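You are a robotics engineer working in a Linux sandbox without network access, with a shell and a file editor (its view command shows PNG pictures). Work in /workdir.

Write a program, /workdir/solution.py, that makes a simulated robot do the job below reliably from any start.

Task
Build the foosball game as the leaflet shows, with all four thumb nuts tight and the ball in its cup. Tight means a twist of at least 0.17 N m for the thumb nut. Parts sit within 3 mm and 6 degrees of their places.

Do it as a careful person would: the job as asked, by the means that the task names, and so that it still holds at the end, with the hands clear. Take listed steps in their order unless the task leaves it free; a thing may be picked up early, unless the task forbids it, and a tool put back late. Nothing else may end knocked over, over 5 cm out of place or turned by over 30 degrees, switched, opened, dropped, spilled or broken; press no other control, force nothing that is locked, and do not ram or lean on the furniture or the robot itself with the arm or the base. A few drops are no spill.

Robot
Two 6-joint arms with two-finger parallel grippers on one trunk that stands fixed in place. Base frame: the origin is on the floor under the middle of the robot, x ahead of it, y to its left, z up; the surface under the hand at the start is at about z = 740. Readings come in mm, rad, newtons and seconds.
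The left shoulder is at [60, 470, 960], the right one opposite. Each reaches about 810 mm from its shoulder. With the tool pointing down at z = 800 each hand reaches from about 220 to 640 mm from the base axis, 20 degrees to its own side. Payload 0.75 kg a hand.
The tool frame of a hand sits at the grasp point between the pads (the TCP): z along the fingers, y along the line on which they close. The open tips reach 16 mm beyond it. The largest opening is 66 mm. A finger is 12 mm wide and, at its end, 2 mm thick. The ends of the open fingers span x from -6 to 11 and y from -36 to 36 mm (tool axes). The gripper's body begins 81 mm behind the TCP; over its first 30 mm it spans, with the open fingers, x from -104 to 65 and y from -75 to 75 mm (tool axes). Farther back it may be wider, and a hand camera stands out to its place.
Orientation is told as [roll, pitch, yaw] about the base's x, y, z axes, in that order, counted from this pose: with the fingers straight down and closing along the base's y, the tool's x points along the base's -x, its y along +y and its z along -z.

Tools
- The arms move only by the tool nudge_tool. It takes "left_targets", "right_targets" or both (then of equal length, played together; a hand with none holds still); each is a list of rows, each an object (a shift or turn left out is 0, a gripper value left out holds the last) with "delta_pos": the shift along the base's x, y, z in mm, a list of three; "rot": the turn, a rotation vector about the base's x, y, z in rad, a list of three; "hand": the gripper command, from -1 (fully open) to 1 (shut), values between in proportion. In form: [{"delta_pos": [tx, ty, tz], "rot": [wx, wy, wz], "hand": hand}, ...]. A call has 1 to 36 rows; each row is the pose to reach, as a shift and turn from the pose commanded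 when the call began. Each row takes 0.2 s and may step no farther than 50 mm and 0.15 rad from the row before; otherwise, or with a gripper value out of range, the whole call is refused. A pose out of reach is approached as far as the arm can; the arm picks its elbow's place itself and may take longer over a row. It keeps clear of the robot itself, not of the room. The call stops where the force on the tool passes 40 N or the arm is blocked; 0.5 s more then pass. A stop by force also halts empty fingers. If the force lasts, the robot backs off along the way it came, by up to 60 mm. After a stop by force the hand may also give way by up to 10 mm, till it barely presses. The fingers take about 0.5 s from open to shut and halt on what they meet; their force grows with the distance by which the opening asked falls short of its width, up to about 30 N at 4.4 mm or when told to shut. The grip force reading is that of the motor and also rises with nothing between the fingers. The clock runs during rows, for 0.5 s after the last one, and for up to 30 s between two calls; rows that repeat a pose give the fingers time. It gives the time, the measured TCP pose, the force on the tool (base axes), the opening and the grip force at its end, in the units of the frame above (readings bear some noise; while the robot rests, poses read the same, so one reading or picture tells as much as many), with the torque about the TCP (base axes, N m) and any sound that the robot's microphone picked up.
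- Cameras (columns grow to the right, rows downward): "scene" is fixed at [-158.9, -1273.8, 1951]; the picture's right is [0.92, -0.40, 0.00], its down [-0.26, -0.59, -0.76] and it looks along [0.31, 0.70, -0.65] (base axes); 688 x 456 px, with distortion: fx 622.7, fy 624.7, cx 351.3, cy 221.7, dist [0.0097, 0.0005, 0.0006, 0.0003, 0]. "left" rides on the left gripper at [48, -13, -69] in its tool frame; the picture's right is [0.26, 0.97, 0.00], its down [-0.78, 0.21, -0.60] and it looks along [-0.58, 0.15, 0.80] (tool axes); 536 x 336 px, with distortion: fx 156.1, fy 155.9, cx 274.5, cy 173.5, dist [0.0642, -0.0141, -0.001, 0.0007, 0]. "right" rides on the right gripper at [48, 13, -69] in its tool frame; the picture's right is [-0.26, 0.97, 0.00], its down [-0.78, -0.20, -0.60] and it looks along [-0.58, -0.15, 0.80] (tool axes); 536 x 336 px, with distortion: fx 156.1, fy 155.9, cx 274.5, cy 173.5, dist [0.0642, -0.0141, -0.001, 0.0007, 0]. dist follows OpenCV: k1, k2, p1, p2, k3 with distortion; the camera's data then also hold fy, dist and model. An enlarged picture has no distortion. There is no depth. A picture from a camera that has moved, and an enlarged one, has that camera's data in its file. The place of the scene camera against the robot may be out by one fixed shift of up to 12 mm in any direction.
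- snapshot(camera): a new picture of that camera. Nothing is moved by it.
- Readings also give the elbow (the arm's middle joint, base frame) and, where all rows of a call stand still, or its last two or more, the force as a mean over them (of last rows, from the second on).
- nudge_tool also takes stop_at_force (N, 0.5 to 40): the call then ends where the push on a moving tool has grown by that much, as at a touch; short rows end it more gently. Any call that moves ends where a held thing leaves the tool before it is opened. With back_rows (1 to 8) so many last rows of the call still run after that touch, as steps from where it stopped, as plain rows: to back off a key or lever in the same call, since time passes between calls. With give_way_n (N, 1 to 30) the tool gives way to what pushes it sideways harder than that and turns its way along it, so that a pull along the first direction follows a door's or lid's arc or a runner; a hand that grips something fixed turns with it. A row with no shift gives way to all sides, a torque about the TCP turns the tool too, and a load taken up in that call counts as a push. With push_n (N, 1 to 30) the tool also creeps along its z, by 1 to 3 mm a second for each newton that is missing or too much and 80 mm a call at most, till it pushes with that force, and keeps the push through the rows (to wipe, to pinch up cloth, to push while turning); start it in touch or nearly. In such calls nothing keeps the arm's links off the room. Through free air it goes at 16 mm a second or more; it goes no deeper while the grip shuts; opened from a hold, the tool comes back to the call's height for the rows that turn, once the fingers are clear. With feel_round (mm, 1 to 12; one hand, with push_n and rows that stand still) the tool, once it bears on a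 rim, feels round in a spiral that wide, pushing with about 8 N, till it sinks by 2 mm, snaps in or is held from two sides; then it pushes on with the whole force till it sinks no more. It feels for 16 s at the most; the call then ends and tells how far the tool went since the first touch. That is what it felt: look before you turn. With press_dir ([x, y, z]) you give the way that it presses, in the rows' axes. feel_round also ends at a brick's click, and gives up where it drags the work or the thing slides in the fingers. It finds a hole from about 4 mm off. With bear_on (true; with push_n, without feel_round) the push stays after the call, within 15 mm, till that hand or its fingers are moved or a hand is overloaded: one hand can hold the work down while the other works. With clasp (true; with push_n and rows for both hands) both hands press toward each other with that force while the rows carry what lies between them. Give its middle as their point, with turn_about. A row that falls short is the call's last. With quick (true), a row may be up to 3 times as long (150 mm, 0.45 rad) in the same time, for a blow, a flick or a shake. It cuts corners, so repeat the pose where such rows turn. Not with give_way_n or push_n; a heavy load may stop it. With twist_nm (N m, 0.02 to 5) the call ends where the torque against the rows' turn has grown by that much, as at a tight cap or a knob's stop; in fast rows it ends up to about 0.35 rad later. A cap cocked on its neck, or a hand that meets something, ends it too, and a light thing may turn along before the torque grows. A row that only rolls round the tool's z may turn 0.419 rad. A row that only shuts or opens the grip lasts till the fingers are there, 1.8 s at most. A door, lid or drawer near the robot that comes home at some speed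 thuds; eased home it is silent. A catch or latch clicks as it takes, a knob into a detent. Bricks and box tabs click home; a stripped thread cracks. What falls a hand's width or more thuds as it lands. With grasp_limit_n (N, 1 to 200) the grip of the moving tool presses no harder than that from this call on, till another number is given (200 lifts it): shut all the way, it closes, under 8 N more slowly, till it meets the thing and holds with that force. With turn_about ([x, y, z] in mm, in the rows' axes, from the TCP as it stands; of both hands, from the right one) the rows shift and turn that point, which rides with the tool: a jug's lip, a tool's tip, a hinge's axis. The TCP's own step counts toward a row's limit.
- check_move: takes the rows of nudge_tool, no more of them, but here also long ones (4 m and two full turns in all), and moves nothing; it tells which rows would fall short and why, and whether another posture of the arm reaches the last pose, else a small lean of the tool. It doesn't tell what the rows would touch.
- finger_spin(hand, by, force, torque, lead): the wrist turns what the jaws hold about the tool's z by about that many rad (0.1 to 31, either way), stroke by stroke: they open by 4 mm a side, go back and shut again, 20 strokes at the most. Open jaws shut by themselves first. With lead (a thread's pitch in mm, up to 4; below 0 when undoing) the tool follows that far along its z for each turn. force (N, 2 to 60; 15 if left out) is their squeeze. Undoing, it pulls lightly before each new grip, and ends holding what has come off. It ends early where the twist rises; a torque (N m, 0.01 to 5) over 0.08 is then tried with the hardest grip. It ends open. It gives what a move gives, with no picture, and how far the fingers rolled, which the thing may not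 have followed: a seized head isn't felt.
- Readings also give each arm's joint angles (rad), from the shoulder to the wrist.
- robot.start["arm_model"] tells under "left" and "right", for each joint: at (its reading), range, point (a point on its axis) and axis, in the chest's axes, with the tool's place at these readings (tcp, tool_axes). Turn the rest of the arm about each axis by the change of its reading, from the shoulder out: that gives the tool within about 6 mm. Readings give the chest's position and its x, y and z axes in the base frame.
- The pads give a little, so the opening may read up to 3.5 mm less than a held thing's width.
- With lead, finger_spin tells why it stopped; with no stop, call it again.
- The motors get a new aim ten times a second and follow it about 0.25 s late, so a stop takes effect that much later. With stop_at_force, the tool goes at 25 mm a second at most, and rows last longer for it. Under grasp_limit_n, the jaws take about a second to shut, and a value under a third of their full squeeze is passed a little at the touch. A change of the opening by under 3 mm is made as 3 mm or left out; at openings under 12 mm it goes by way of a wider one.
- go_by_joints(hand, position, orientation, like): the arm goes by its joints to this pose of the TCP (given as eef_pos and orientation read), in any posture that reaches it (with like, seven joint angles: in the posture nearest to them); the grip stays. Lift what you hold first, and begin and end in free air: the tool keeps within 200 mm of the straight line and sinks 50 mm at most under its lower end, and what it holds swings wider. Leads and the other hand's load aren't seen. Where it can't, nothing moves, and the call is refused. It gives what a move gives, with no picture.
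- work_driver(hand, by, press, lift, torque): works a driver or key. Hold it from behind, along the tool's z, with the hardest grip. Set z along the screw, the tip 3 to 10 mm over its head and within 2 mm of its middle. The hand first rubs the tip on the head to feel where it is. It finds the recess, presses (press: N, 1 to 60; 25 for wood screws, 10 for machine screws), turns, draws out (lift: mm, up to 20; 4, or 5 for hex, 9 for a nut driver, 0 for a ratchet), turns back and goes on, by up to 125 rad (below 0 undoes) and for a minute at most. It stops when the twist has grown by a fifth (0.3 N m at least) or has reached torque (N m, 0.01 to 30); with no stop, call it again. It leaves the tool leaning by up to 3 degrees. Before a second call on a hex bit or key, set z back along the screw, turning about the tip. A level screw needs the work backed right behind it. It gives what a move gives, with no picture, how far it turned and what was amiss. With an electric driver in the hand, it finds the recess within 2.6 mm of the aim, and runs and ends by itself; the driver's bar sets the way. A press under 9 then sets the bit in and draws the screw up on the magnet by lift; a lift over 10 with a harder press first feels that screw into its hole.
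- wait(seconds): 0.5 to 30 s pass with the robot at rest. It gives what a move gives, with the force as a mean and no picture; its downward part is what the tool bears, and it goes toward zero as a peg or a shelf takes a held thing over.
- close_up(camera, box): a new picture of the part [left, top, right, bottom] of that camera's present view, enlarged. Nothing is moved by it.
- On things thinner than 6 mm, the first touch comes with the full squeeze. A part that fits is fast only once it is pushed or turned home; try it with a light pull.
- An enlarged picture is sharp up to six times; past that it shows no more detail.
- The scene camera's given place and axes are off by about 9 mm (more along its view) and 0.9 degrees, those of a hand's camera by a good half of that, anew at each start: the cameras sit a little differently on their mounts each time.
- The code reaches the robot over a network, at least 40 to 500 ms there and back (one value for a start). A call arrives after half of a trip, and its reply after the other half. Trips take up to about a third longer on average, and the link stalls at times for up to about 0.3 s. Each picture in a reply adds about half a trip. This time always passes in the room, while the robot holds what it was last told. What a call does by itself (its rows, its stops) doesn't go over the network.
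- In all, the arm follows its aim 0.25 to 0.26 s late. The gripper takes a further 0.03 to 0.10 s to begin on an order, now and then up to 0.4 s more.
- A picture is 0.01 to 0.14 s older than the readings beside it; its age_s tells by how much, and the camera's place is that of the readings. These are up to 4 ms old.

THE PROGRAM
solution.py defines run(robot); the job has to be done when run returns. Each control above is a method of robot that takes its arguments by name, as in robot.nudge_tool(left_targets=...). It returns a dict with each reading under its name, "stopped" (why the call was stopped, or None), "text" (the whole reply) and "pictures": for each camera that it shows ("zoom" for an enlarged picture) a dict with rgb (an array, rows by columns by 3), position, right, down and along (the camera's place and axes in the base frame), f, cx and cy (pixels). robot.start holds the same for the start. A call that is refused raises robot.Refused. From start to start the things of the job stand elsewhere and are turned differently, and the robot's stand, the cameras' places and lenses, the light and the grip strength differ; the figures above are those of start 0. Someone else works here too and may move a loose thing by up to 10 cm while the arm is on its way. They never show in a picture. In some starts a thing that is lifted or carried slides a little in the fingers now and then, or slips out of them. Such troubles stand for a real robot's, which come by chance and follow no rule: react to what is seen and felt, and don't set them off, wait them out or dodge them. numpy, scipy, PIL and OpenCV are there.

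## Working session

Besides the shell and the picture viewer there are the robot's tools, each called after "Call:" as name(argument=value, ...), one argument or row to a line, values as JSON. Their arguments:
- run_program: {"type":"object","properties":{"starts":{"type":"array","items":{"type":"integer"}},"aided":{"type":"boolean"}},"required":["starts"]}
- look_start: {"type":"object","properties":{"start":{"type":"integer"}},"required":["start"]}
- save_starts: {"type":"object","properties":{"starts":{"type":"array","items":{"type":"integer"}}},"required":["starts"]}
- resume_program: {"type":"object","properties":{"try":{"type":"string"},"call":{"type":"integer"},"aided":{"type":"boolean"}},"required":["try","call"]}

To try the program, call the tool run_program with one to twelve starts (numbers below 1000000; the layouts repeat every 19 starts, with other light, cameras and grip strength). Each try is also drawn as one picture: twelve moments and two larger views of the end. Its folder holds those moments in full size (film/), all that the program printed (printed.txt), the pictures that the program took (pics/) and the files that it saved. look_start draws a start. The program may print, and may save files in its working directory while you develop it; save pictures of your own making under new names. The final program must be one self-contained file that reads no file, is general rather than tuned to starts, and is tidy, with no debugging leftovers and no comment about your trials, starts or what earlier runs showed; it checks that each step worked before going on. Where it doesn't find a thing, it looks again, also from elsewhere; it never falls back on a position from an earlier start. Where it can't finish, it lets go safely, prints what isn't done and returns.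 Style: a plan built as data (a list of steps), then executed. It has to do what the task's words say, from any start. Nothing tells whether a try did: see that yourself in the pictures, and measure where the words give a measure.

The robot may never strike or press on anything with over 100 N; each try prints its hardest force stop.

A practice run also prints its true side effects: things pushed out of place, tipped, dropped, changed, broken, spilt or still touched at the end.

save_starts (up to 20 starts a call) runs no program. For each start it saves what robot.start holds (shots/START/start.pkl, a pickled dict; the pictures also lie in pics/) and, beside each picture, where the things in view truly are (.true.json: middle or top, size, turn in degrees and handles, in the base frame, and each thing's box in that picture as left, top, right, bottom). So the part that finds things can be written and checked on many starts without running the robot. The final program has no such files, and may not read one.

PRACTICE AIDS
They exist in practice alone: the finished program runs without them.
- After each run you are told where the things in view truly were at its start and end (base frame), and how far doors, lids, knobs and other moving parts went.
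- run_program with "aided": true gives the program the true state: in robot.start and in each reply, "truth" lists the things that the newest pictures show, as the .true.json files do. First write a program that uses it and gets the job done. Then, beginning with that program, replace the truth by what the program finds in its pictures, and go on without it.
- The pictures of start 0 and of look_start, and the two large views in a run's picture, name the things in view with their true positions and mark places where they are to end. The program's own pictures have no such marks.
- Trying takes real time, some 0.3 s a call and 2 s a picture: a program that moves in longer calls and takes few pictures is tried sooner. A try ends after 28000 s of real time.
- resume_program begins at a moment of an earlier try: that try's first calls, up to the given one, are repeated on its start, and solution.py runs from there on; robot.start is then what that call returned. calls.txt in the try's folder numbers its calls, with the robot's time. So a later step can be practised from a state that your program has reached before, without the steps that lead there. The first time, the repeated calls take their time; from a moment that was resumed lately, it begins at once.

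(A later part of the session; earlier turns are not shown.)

View /workdir/runs/035_start3/film.png

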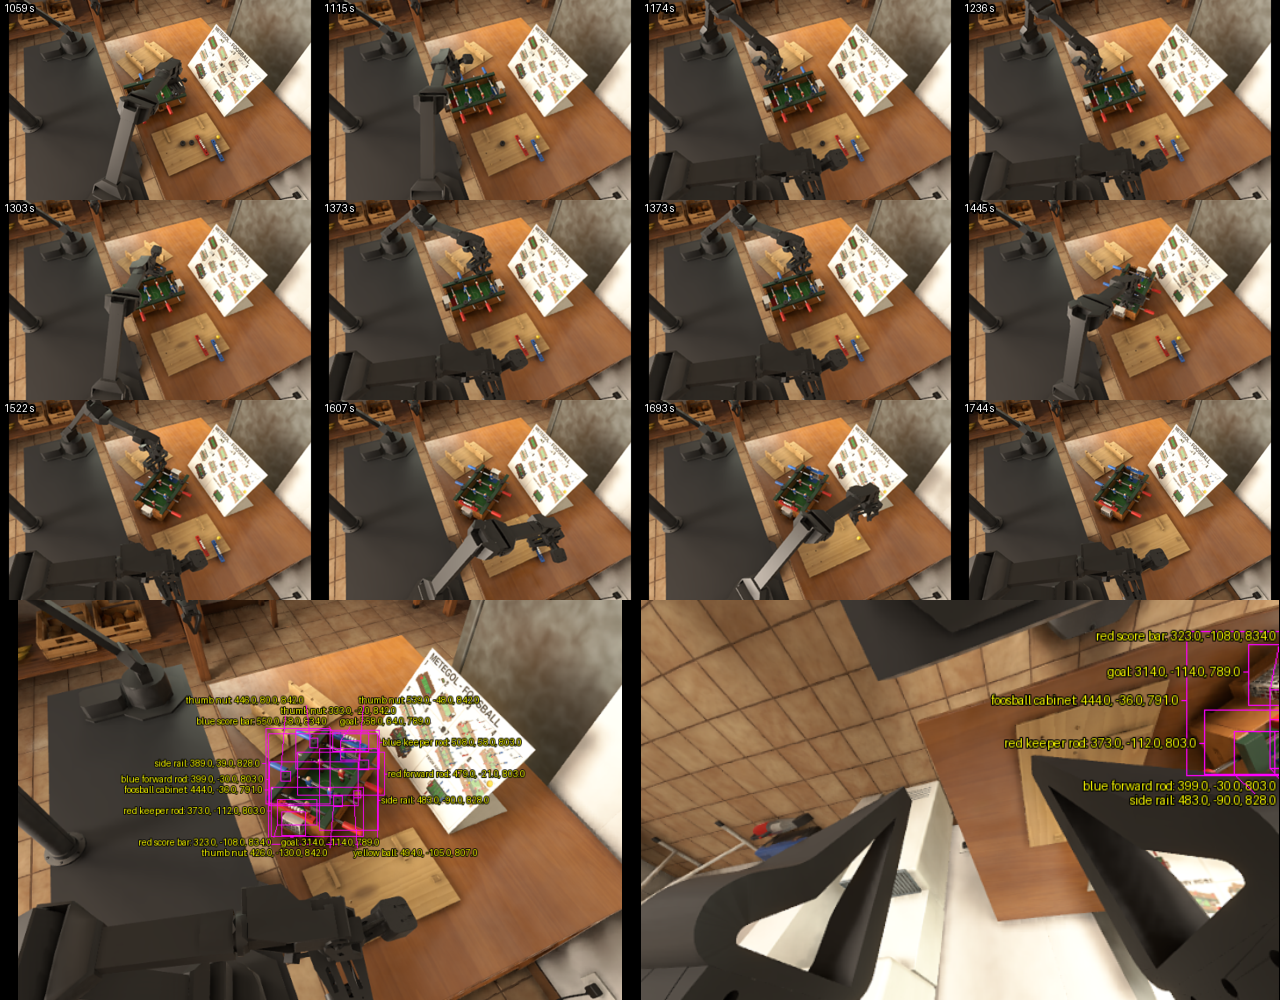

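```bash
cd /workdir; ls; wc -l src/*.py; cat solution.py; cat dev/harness.py; cat dev/load.py
```

```text
dev
pics
runs
shots
solution.py
src
start0
   135 src/a_geometry.py
   163 src/b_solids.py
   112 src/c_parts.py
   114 src/d_kinds.py
   232 src/e_vision.py
   223 src/f_finding.py
    67 src/g_kinematics.py
   258 src/h_arm.py
   106 src/i_calibration.py
   159 src/j_table.py
   145 src/k_legs.py
   145 src/l_station.py
   227 src/m_scout.py
   363 src/n_hands.py
   136 src/o_builder.py
  2585 total
import sys; sys.path.insert(0,'/workdir/dev')
import harness as H
def hook(tag,x):
    if tag=='trouble':
        hook.n=getattr(hook,'n',0)+1
        if hook.n>=3: raise H.Stop()
def run(robot): H.main(robot,resume=('032_start3',692),hook=hook)
"""dev runner: loads src as a module, logs record() calls, saves checkpoints, resumes from them"""
import sys,types,pickle,os,time,glob,io,traceback
sys.path.insert(0,'/workdir/dev')
from load import load
F=types.ModuleType('foos'); sys.modules['foos']=F; load(F.__dict__)
import numpy as np, cv2
np.set_printoptions(linewidth=250,suppress=True,precision=2)
def constants():
    C={}
    for k in F.PARTS+[F.FRAME,F.LEAFLET,F.TRAY,F.RACK,F.PIN]: C['K'+k.name]=k; C['S'+k.name]=k.shape
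    for s in F.PLAN: C['P'+s.title]=s
    C['finger']=F.FINGER; C['shadow']=F.FINGER_SHADOW
    return C
class Stop(BaseException): pass
class Robot:
    def __init__(s,robot,n=0): s.r=robot; s.n=n; s.start=robot.start; s.Refused=robot.Refused; s.t=0; s.truth=None; s.last=None
    def __getattr__(s,name):
        def call(**k):
            s.n+=1; r=getattr(s.r,name)(**k); s.t=r.get('time_s',s.t)
            if r.get('truth'): s.truth=r['truth']
            if name=='nudge_tool':
                s.last=r
                L=[l for l in r['text'].split('\n') if not l.startswith(('left_','right_','chest','time_s','truth'))]
                if r['stopped'] or r.get('sound'): log('reply',stopped=r['stopped'],sound=r.get('sound'))
            return r
        return call
R=None; N=[0]; LOG=None; HOOK=None
def dump(obj,path):
    ids={id(v):k for k,v in constants().items()}
    class P(pickle.Pickler):
        def persistent_id(s,o): return 'robot' if isinstance(o,Robot) else ids.get(id(o))
    P(open(path,'wb')).dump(obj)
def undump(path,robot=None):
    C=constants(); C['robot']=robot
    class U(pickle.Unpickler):
        def persistent_load(s,k): return C[k]
    return U(open(path,'rb')).load()
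def fmt(v):
    if isinstance(v,np.ndarray) and v.shape==(4,4): return '(%.1f,%.1f,%.1f|%.0f t%.0f)'%(*v[:3,3],np.degrees(np.arctan2(v[1,0],v[0,0])),np.degrees(np.arccos(min(1,abs(v[2,2])))))
    if isinstance(v,np.ndarray) and v.shape==(6,): return str(v/([F.DEG]*3+[1]*3))
    if isinstance(v,(float,np.floating)): return '%.3f'%v if abs(v)<0.1 else '%.2f'%v
    if isinstance(v,(complex,np.complexfloating)): return '(%.0f,%.0f)'%(v.real,v.imag)
    if isinstance(v,F.Kind): return v.name
    return str(v)
def log(tag,**info):
    LOG.write('c%d t%.0f %s %s\n'%(R.n,R.t,tag,' '.join('%s=%s'%(k,fmt(v)) for k,v in info.items()))); LOG.flush()
def record(tag,views,bodies=(),**info):
    if tag=='tow': return
    if tag=='checkpoint':
        b=info['builder']; dump(b,'ck%d.pkl'%R.n); log('CHECKPOINT',done=len(b.done),cpu=int(time.process_time()))
        if HOOK: HOOK(tag,b)
        return
    if views is not None:
        views=views if isinstance(views,list) else [views]
        for v in views:
            if not hasattr(v,'file'):
                v.file='v%d.jpg'%N[0]; cv2.imwrite('rec/'+v.file,v.rgb[...,::-1],[1,96]); N[0]+=1
        rid=len(os.listdir('rec/i'))
        dump(dict(tag=tag,info=info,bodies=list(bodies),views=[dict(file=v.file,f=v.f,centre=v.centre,pose=v.pose,fingers=v.fingers,tint=v.tint) for v in views]),'rec/i/%d.pkl'%rid)
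        info=dict(info,**({'at':bodies[0][1]} if len(bodies) and bodies[0][1] is not None else {})); tag='#%d %s'%(rid,tag)
    log(tag,**info)
    if HOOK: HOOK(tag,info)
F.record=record
def main(robot,resume=None,hook=None,body=None):
    """resume=(run folder, call)"""
    global R,LOG,HOOK
    os.makedirs('rec/i',exist_ok=True); LOG=open('log.txt','w'); HOOK=hook; R=Robot(robot,resume[1] if resume else 0)
    try:
        if resume:
            b=undump('/workdir/runs/%s/ck%d.pkl'%resume,R); b.prepare=lambda: b.__dict__.pop('prepare')
            for a in b.arms: a.__dict__.setdefault('bias',np.zeros(6))
        else: b=F.Builder(R)
        if body: body(b)
        else:
            b.build(); print('left:',[s.title for s in b.waiting])
    except Stop: print('stopped')
    except Exception: print(traceback.format_exc()[-900:])
    print('calls',R.n,'t',int(R.t),'cpu',int(time.process_time()))
"""loads the sources into one namespace"""
import glob
def load(ns, upto='z'):
    for f in sorted(glob.glob('/workdir/src/*.py')):
        if f.split('/')[-1][0] <= upto:
            exec(compile(open(f).read(), f, 'exec'), ns)
```

```bash
cd /workdir; cat src/n_hands.py src/o_builder.py
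```

```text
# ---------------------------------------------------------------- taking, seating and screwing

HOVER = 45.0
STROKE, TIGHT = 2.8, 0.26
WRIST_STIFFNESS = 8.0


class Load:
    """A thing in a hand; `hold` is its pose in the tool's frame."""

    def __init__(self, arm, thing, width):
        self.arm, self.thing, self.width = arm, thing, width
        self.hold, self.opening = inverse(arm.tool) @ thing.pose, OPEN

    @property
    def held(self):
        return -4.5 < self.arm.opening - self.width < 2.5 and self.arm.opening > 1.5

    def ends(self, poses, costs, relief):
        """The best of these poses for the thing as it sits in the fingers."""
        return Ends(self.arm, Grasps([inverse(self.hold)], [self.width], [0]), poses, costs, relief, steepest=55 * DEG)


class Belief:
    """How far a held thing may truly be from where it seems to be: shifts along its x and y, and a turn."""

    def __init__(self):
        self.errors = np.random.default_rng(0).standard_t(4, (2500, 3)) * (0.5, 0.5, 0.25 * DEG)
        self.weights = np.ones(len(self.errors))

    def chances(self, offsets, points):
        gaps = misses(offsets[:, None] + self.errors, points)
        return np.prod([0.5 - 0.5 * np.tanh((gap - point[4]) / 0.4) for gap, point in zip(gaps, points)], axis=0)

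    def best(self, points):
        offsets = np.vstack([np.zeros(3), -self.errors[:300]])
        return offsets[np.argmax(self.chances(offsets, points) @ self.weights - 2 * np.abs(offsets) @ (1, 1, 100))]

    def rule_out(self, offset, points):
        self.weights *= 1 - 0.85 * self.chances(offset[None], points)[0]
        self.weights /= self.weights.mean()


def offset_of(place):
    return np.r_[place[:2, 3], math.atan2(place[1, 0], place[0, 0])]


def misses(offsets, points):
    """By how much the points of a gate are off, in the directions that count, at these offsets."""
    x, y, yaw = np.moveaxis(offsets, -1, 0)
    return [np.hypot(along * (x - yaw * py), across * (y + yaw * px)) for px, py, along, across, _ in points]


def height_of(place, points):
    """How high the highest point of a gate is."""
    return apply(place, [(x, y, 0) for x, y, *_ in points])[:, 2].max()


class Hands(Scout):
    """The things that the hands can do."""

    def __init__(self, robot):
        super().__init__(robot)
        self.load = None

    def close_looks(self, arm, ahead, half):
        """A near view of what lies `ahead` of the fingers, and a wider one."""
        point = arm.tool[:3, 3] + ahead * arm.tool[:3, 2]
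        return [arm.look(point + block((-size,) * 3, (size,) * 3) * (1, 1, 0.3)) for size in half]

    def close_in(self, arm, tool, opening, slack):
        """Slides the open fingers to a pose along their length and shuts them."""
        way = tool[:3, 2]
        arm.glide(shifted(tool, -way * 22), 12, opening=opening)
        for _ in range(3):
            arm.dip(shifted(tool, -way * 15), way)
            miss = apply(inverse(tool), apply(arm.tool, PAD)) - PAD + EZ * 15
            record("close in", None, miss=miss)
            if abs(miss[1]) < slack and abs(miss[0]) < 1.5:
                break
        arm.sink(15 - miss[2], way, 4)
        arm.grip(0)

    def let_go(self, arm, opening):
        arm.relax()
        arm.grip(opening)
        self.load = None
        arm.glide(arm.within_reach(arm.tool @ pose(-EZ * 32)), 8)

    # Taking.

    def hover(self, leg):
        """Looks at a thing from just before the grasp; tells whether it lies as the leg was planned for."""
        arm, thing = leg.arm, leg.thing
        thing.pose = leg.start
        self.go(arm, arm.within_reach(thing.pose @ leg.grasp @ pose(-EZ * HOVER)), opening=OPEN)
        views = self.close_looks(arm, HOVER + 10, (45, 160) if thing.kind.shape.reach > 40 else (40,))
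        if self.refit(views, thing, arm.doubt(thing.pose[:3, 3]) + loose_doubt(thing.kind, thing.pose, 5, 2.5, views[0].eye)) < 0.5:
            raise Trouble(f"the {thing.kind.name} is not as it was")
        return turns_from(thing.pose, leg.start) < 8 * DEG and norm((thing.pose - leg.start)[:3, 3]) < 7

    def take(self, leg):
        arm, thing = leg.arm, leg.thing
        self.close_in(arm, thing.pose @ leg.grasp, leg.openings[0], (leg.openings[0] - leg.width) / 6)
        self.load = Load(arm, thing, leg.width)
        record("shut", None, opening=arm.opening, miss=difference(arm.tool, thing.pose @ leg.grasp))
        if not self.load.held:
            raise Trouble(f"the fingers did not get the {thing.kind.name}")
        arm.glide(arm.within_reach(shifted(arm.tool, EZ * 28)), 6)
        self.sight_load(self.close_looks(arm, 12, (35, 160)), 3.0)

    def sight_load(self, views, slide):
        """Sees how the thing sits in the fingers; it may have slid by about `slide`."""
        load = self.load
        thing, tool = load.thing, load.arm.tool
        thing.pose = tool @ load.hold
        for size in (slide, 7.0):
            doubt = spread(np.array([0.7, 2, 0.5]) * size, np.array([1, 0.4, 1]) * size, tool, apply(tool, PAD) - thing.pose[:3, 3])
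            if load.held and self.refit(views, thing, doubt) > 0.5:
                load.hold = inverse(tool) @ thing.pose
                return
        raise Trouble(f"the {thing.kind.name} does not sit in the fingers as it should")

    # Putting down.

    def set_down(self, place, opening):
        """Puts the held thing down in a free spot."""
        load = self.load
        arm, tool = load.arm, place @ inverse(load.hold)
        self.go(arm, arm.within_reach(shifted(tool, EZ * 22)), load)
        self.sight_load(self.close_looks(arm, 12, (35, 160)), 1.5)
        arm.glide(shifted(place @ inverse(load.hold), EZ * 13), 8)
        arm.dip(shifted(place @ inverse(load.hold), EZ * 5))
        arm.sink((arm.tool @ load.hold)[2, 3] - place[2, 3] + 2.0)
        kind, up = load.thing.kind, place[2, :3]
        rest = kind.rests[np.argmax(kind.rests @ up)]
        load.thing.pose = pose(place[:3, 3], swing(place[:3, :3] @ rest, EZ) @ place[:3, :3])
        self.let_go(arm, opening)

    def sight_both(self, slide=0.8):
        """The cabinet's pose and the held thing's, both from the same pictures."""
        arm = self.load.arm
        views = self.close_looks(arm, 16, (38, 160))
        self.sight_load(views, slide)
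        return self.sight_cabinet(arm, views)

    def insert(self, step, end):
        """Brings the held thing over its seat, turned about like `end`, down through its gates, and lets it go."""
        load, table = self.load, self.table
        arm, kind = load.arm, load.thing.kind
        top = max([level for level, _ in kind.gates] + [3.0])
        for rise, freedom in ((20, math.pi), (10, 35 * DEG)):
            poses, costs = seatings(kind, table.cabinet.pose @ step.release)
            turns = turns_from(poses, end)
            ends = load.ends(poses, np.where(turns <= freedom, costs + turns, np.inf), table.relief(load.thing))
            if not ends.possible[0]:
                raise Trouble(f"the {kind.name} can't be seated as it is held")
            end, target = ends.pose[0], inverse(table.cabinet.pose) @ ends.pose[0]
            over = shifted(end, EZ * (top + rise)) @ inverse(load.hold)
            self.go(arm, arm.within_reach(over), load) if rise == 20 else arm.glide(over, 6)
            cabinet = self.sight_both(2.0)
        seat, roll, belief = levelled(target), inverse(levelled(target)) @ target, Belief()
        if step.screwed:
            seat = shifted(seat, self.sight_error(cabinet, shifted(target, -EZ * step.above)))
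            arm.glide(shifted(cabinet @ seat, EZ * (top + 10)) @ inverse(load.hold), 8)
            cabinet = self.sight_both()
        for level, points in kind.gates or [(0.0, [(0, 0, 1, 1, 1.5)])]:
            cabinet = self.pass_gate(cabinet, seat, roll, level, points, belief)
        self.lower(cabinet @ seat, -2.0 if kind.gates else 0.0)
        self.let_go(arm, ends.opening[0])

    def sight_error(self, cabinet, seat):
        """How far off the held nut appears, along the line of sight: it is set on the rail beside its seat to tell."""
        load = self.load
        arm = load.arm
        tool = max((cabinet @ shifted(seat, EX * 30 * side) @ inverse(load.hold) for side in SIDES), key=arm.room)
        arm.glide(shifted(tool, EZ * 19), 8)
        arm.dip(shifted(tool, EZ * 3))
        arm.sink(arm.tool[2, 3] - tool[2, 3] + 5)
        local = inverse(self.sight_both()) @ arm.tool
        sight = local[:3, :3] @ (arm.mount[:3, 3] - apply(load.hold, NUT.shape.high * EZ))
        height = (local @ load.hold)[2, 3] - seat[2, 3]
        record("sounded", None, height=height)
        arm.glide(shifted(tool, EZ * 19), 8)
        return sight / sight[2] * np.clip(height, -2.5, 2.5)

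    def lower(self, seat, height):
        """Sinks the held thing toward a height over its seat, as long as it follows."""
        arm = self.load.arm
        while True:
            left = (inverse(seat) @ arm.tool @ self.load.hold)[2, 3] - height
            if left < 0.3:
                return
            before = arm.tool[2, 3]
            arm.sink(min(left, 12), step=3)
            if left <= 12 or before - arm.tool[2, 3] < 6:
                return

    def pass_gate(self, cabinet, seat, roll, level, points, belief):
        """Tries the likeliest aims in turn until the held thing sinks below a gate's level."""
        load = self.load
        arm = load.arm

        def now():
            return inverse(cabinet @ seat) @ arm.tool @ load.hold

        self.lower(cabinet @ seat, level + 10)
        for _ in range(20):
            aim = belief.best(points)
            for _ in range(5):
                arm.dip(cabinet @ seat @ flat_pose(*aim[:2], level + 2.5, aim[2]) @ roll @ inverse(load.hold))
                tried = offset_of(now())
                record("dip", None, aim=aim, tried=tried, height=now()[2, 3] - level)
                chance, best = belief.chances(np.array([tried, aim]), points) @ belief.weights
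                if chance > 0.55 * best:
                    break
            if not level:
                return cabinet
            arm.sink(now()[2, 3] - level + 4.5)
            record("peck", None, height=now()[2, 3] - level, offset=offset_of(now()))
            cabinet = self.sight_both()
            record("seen", None, height=height_of(now(), points) - level, offset=offset_of(now()))
            if height_of(now(), points) < level - 1.6:
                return cabinet
            belief.rule_out(tried, points)
        raise Trouble(f"the {load.thing.kind.name} would not go in")

    def check_seat(self, arm, step, thing):
        """Looks, from where the hand let go and from aside, whether a thing sits where it should."""
        table, kind = self.table, thing.kind
        arm.grip(OPEN)
        views = self.close_looks(arm, 45, (45, 160))
        sightings = [(views, self.sight_cabinet(arm, views))]
        seat = table.cabinet.pose @ (step.release if step.screwed else step.seat)
        thing.pose = min(seat @ kind.twins, key=lambda twin: turns_from(twin, thing.pose))
        local = inverse(table.cabinet.pose) @ thing.pose
        ends = np.outer((-1, 1), EX * min(kind.shape.high[0], 80))
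        slants = [thing.pose[:3, :3] @ (x, y, -1) for y in (-0.8, 0.8, -0.5, 0.5) for x in (0, -0.4, 0.4)]
        slants.sort(key=lambda slant: unit(slant) @ unit(thing.middle - views[0].eye))
        arm = self.face(apply(thing.pose, ends + kind.shape.high * EZ), 190, directions=slants, without=[thing])
        if arm:
            views = [arm.look(thing.corners(25)), arm.look(table.cabinet.corners())]
            sightings.append((views, self.sight_cabinet(arm, views)))
        for views, cabinet in sightings:
            for view in views:
                view.pose = table.cabinet.pose @ inverse(cabinet) @ view.pose
        thing.pose = wanted = table.cabinet.pose @ local
        doubt = spread((12 if len(kind.rolls) > 1 else 2, 2, 2), 2.5, wanted)
        share = self.refit([view for views, _ in sightings for view in views], thing, doubt)
        miss = (apply(thing.pose, ends) - apply(wanted, ends)) @ wanted[:3, :3]
        record("seated", None, miss=miss.round(1).tolist(), share=share)
        if share < 0.45 or (np.abs(miss) > kind.play).any():
            raise Trouble(f"the {kind.name} is not in its seat")

    # Screwing.

    def grip_nut(self, arm, step, nut):
        """Centres the open fingers round a nut on its stud and shuts them; tells its height over its seat."""
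        views = self.close_looks(arm, arm.tool[2, 3] - nut.pose[2, 3] - 8, (30, 120))
        cabinet = self.sight_cabinet(arm, views)
        nut.pose = cabinet @ shifted(step.seat, EZ * (nut.pose[2, 3] - TABLE - RAIL_TOP))
        share = self.refit(views, nut, spread(0.5, (0.7, 0.7, 1.2)))
        x, y, height = apply(inverse(cabinet @ step.seat), nut.pose[:3, 3])
        if share < 0.5 or math.hypot(x, y) > 2.5:
            raise Trouble("the nut is not on its stud")
        tool = pose(nut.pose[:3, 3] + EZ * NUT_GRIP, swing(arm.tool[:3, 2], -EZ) @ arm.tool[:3, :3])
        nut.pose = self.table.cabinet.pose @ shifted(step.seat, EZ * height)
        if arm.tool[2, 3] > tool[2, 3] + 10:
            arm.glide(shifted(tool, EZ * 8), 8, opening=35)
        for _ in range(3):
            if norm(arm.tool[:2, 3] - tool[:2, 3]) < 0.8 and abs(arm.tool[2, 3] - tool[2, 3]) < 1.2:
                break
            arm.dip(tool)
        arm.grip(0)
        record("nut", None, height=height, miss=difference(arm.tool, tool), opening=arm.opening)
        if not 18 < arm.opening < 26:
            raise Trouble("the fingers did not get the nut")
        return height

    def tighten(self, step):
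        """Turns a nut down stroke by stroke, and then slowly until it takes the twist that counts as tight."""
        nut, bound = self.table.seated[step], False
        over = pose(nut.pose[:3, 3] + EZ * (NUT_GRIP + 24), DOWN)
        arm = max(self.arms, key=lambda a: min(a.link.longest - norm(a.link.wrist(over) - a.link.shoulder), 25) - 5 * (a in self.parked))
        over = over @ flat_pose(0, 0, 0, wrap(-STROKE - arm.reading_for(over)[5]))
        self.go(arm, arm.within_reach(over), opening=OPEN)
        for _ in range(18):
            height = self.grip_nut(arm, step, nut)
            tight = (bound or height < 0.6) and self.wring(arm)
            if not tight:
                reply = arm.roll(STROKE - arm.read[5], 0.4, min(0.9, max(height, 0)), twist_nm=0.14)
                bound = bool(reply["stopped"])
                record("stroke", None, stopped=reply["stopped"], angle=arm.read[5], moment=reply[f"{arm.side}_moment"])
            arm.relax()
            arm.grip(35)
            if tight:
                nut.pose = self.table.cabinet.pose @ step.seat
                return arm.glide(arm.within_reach(shifted(arm.tool, EZ * 25)), 8)
            arm.roll(-STROKE - arm.read[5], 0.4)
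        raise Trouble("the nut does not get tight")

    def wring(self, arm):
        """Turns a gripped nut in small steps as long as it resists; tells whether it is tight."""
        slack, twists = arm.aim[5] - arm.read[5], []
        for count in range(9):
            reply = arm.roll(0.1, 0.05)
            twists.append(reply[f"{arm.side}_moment"][2])
            record("wring", None, twist=twists[-1], lag=(arm.aim[5] - arm.read[5] - slack) * WRIST_STIFFNESS, opening=arm.opening)
            if len(twists) > 1 and min(twists[-2:]) > TIGHT:
                return True
            if count >= 2 and max(twists) < 0.14:
                return False
        return np.median(twists[-4:]) > TIGHT - 0.03

    # Towing.

    def grip_pin(self, pin, shift):
        """Takes hold of a stud or pin so that the hand can draw it by this shift."""
        table, choices = self.table, []
        top = table.cabinet.pose @ pose(PINS[pin])
        for arm in self.arms:
            _, tools, costs = Ends(arm, grasps_of(PIN), top @ PIN.twins, 0.0, table.relief()).all
            room = arm.room(pose((shift.real, shift.imag, 0)) @ tools)
            choices += [(cost, arm, tool) for cost, tool in zip(costs + np.maximum(0, 1.5 - room / 12) + 0.3 * (arm in self.parked), tools)]
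        cost, arm, tool = min(choices, key=lambda choice: choice[0], default=(np.inf, None, None))
        if not np.isfinite(cost):
            raise Trouble("no hand can take hold of the cabinet")
        local = inverse(table.cabinet.pose) @ tool
        self.go(arm, arm.within_reach(tool @ pose(-EZ * HOVER)), opening=30)
        cabinet = self.sight_cabinet(arm, self.close_looks(arm, HOVER + 16, (45, 160)), 5)
        self.close_in(arm, cabinet @ local, 17, 2.0)
        record("pin", None, opening=arm.opening)
        if not 2.5 < arm.opening < 8:
            raise Trouble("the fingers did not get the pin")
        return arm

    def station(self, needs):
        """Draws the cabinet, pull by pull, to where these needs are best met."""
        table, arm, held = self.table, None, None
        for count in range(45):
            pull = plan_tow(table, self.arms, needs, count, held)
            if pull is None:
                break
            pin, whole = pull
            shift = np.array([whole.real, whole.imag, 0]) * min(1, 30 / abs(whole))
            if pin != held or arm.room(shifted(arm.tool, shift)) < 0:
                if arm:
                    self.let_go(arm, 17)
                arm, held = self.grip_pin(pin, whole), pin
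                level = arm.tool
            before = arm.tool[:3, 3]
            arm.haul(arm.within_reach(pose(np.r_[before[:2], level[2, 3]] + shift, level[:3, :3])))
            gone = arm.tool[:3, 3] - before
            centre, yaw = towed(*station_of(table.cabinet.pose), flat(PINS[pin]), flat(gone))
            table.move_cabinet(flat_pose(centre[0].real, centre[0].imag, TABLE, yaw[0]))
            record("pull", None, pin=pin, whole=whole, gone=gone, opening=arm.opening, to=table.cabinet.pose)
            if arm.opening < 2.5:
                raise Trouble("the pin slipped out of the fingers")
            self.sight_cabinet(arm, self.close_looks(arm, 30, (200,)), 6)
        if arm:
            self.let_go(arm, 17)


# ---------------------------------------------------------------- working through the plan

ATTEMPTS = 7


class Builder(Hands):
    """Carries out the steps of the plan, and starts a step afresh where something goes wrong."""

    def __init__(self, robot):
        super().__init__(robot)
        self.done, self.failed_grasps = [], []

    @property
    def waiting(self):
        return [step for step in PLAN if step not in self.done]

    def needs(self):
        """What each waiting step still asks of the cabinet's station, the most urgent first."""
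        return {step: [Need.to_seat(step, self.arms, self.table) for _ in range(step not in self.table.seated)]
                + [Need.to_tighten(step, self.arms) for _ in range(step.screwed)] for step in self.waiting}

    def make_room(self, step):
        needs = self.needs()
        self.station(needs.pop(step) + sum(needs.values(), []))

    def next_step(self):
        """The step of the present stage that is easiest as the cabinet stands."""
        here, needs = station_of(self.table.cabinet.pose), self.needs()
        return min((step for step in needs if step.stage == self.waiting[0].stage),
                   key=lambda step: sum(need.cost(*here)[0] for need in needs[step]))

    def plan(self, step, thing, relays=True):
        table = self.table
        return plan_leg(self.arms, thing, table.cabinet.pose @ step.release, table.relief(thing), self.failed_grasps, relays)

    def choose(self, step):
        """The leg for the handiest loose thing that suits a step, once the hand hovers before it."""
        things = [thing for thing in self.table.loose if thing.kind is step.kind]
        if len(things) > 1:
            things.sort(key=lambda thing: getattr(self.plan(step, thing, False), "cost", np.inf))
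        for thing in things:
            self.inspect(thing)
            for again in (True, True, False):
                leg = self.plan(step, thing)
                if not leg:
                    break
                record("leg", None, arm=leg.arm.side, cost=leg.cost, last=leg.last, start=leg.start @ leg.grasp, end=leg.end @ leg.grasp)
                if self.hover(leg) or not again:
                    return leg
        raise Trouble(f"no hand can bring a {step.kind.name} to its seat")

    def fetch(self, step):
        """Brings a thing to the step's seat, by way of other places where no single grasp will do."""
        table = self.table
        if not any(thing.kind is step.kind for thing in table.loose):
            self.survey([s.kind for s in self.waiting if s not in table.seated])
        self.make_room(step)
        for _ in range(4):
            leg = self.choose(step)
            self.failed_grasps.append(leg.start @ leg.grasp)
            self.take(leg)
            if leg.last:
                self.insert(step, leg.end)
                self.check_seat(leg.arm, step, leg.thing)
                table.loose.remove(leg.thing)
                table.seated[step] = leg.thing
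                return
            self.set_down(leg.end, leg.openings[1])
        raise Trouble(f"the {step.kind.name} does not get nearer to its seat")

    def carry_out(self, step):
        if step not in self.table.seated:
            self.fetch(step)
        if step.screwed:
            self.make_room(step)
            self.tighten(step)
        self.done.append(step)
        self.failed_grasps.clear()

    def free_hands(self):
        """Puts down what a hand still holds, opens the hands and lifts them clear."""
        load = self.load
        if load and load.held:
            arm, kind = load.arm, load.thing.kind
            arm.glide(arm.within_reach(shifted(arm.tool, EZ * 28)), 6)
            relief, middle = self.table.relief(load.thing), load.thing.middle[:2]
            up = (arm.tool @ load.hold)[2, :3]
            rest = int(np.argmax(kind.rests @ up))
            poses, costs = leanings(kind, rest, False)
            choices = [(load.ends(spot @ poses, costs + narrow, relief)) for spot, narrow in
                       spots(kind, rest, relief, lambda places: np.linalg.norm(places - middle, axis=1), 150)]
            best = min(choices, key=lambda ends: ends.cost[0], default=None)
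            if best and best.possible[0]:
                self.set_down(best.pose[0], best.opening[0])
        elif load:
            load.thing.pose = load.arm.tool @ load.hold
        for arm in self.arms:
            if arm not in self.parked:
                self.let_go(arm, min(arm.opening + 12, OPEN))

    def attempt(self, title, action, *arguments):
        """Tells whether the action worked within a few attempts."""
        for count in range(ATTEMPTS):
            try:
                if count:
                    self.free_hands()
                    self.locate_cabinet()
                action(*arguments)
                return True
            except Trouble as trouble:
                print(f"{title}: {trouble}")
                record("trouble", None, text=str(trouble))
        return False

    def prepare(self):
        self.calibrate()
        self.survey([step.kind for step in PLAN])

    def build(self):
        going = self.attempt("looking round", self.prepare)
        while going and self.waiting:
            record("checkpoint", None, builder=self)
            step = self.next_step()
            going = self.attempt(step.title, self.carry_out, step)
        self.free_hands()
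        for arm in self.arms:
            self.park(arm)


def run(robot):
    builder = Builder(robot)
    builder.build()
    for step in builder.waiting:
        print(f"not done: {step.title}")
```

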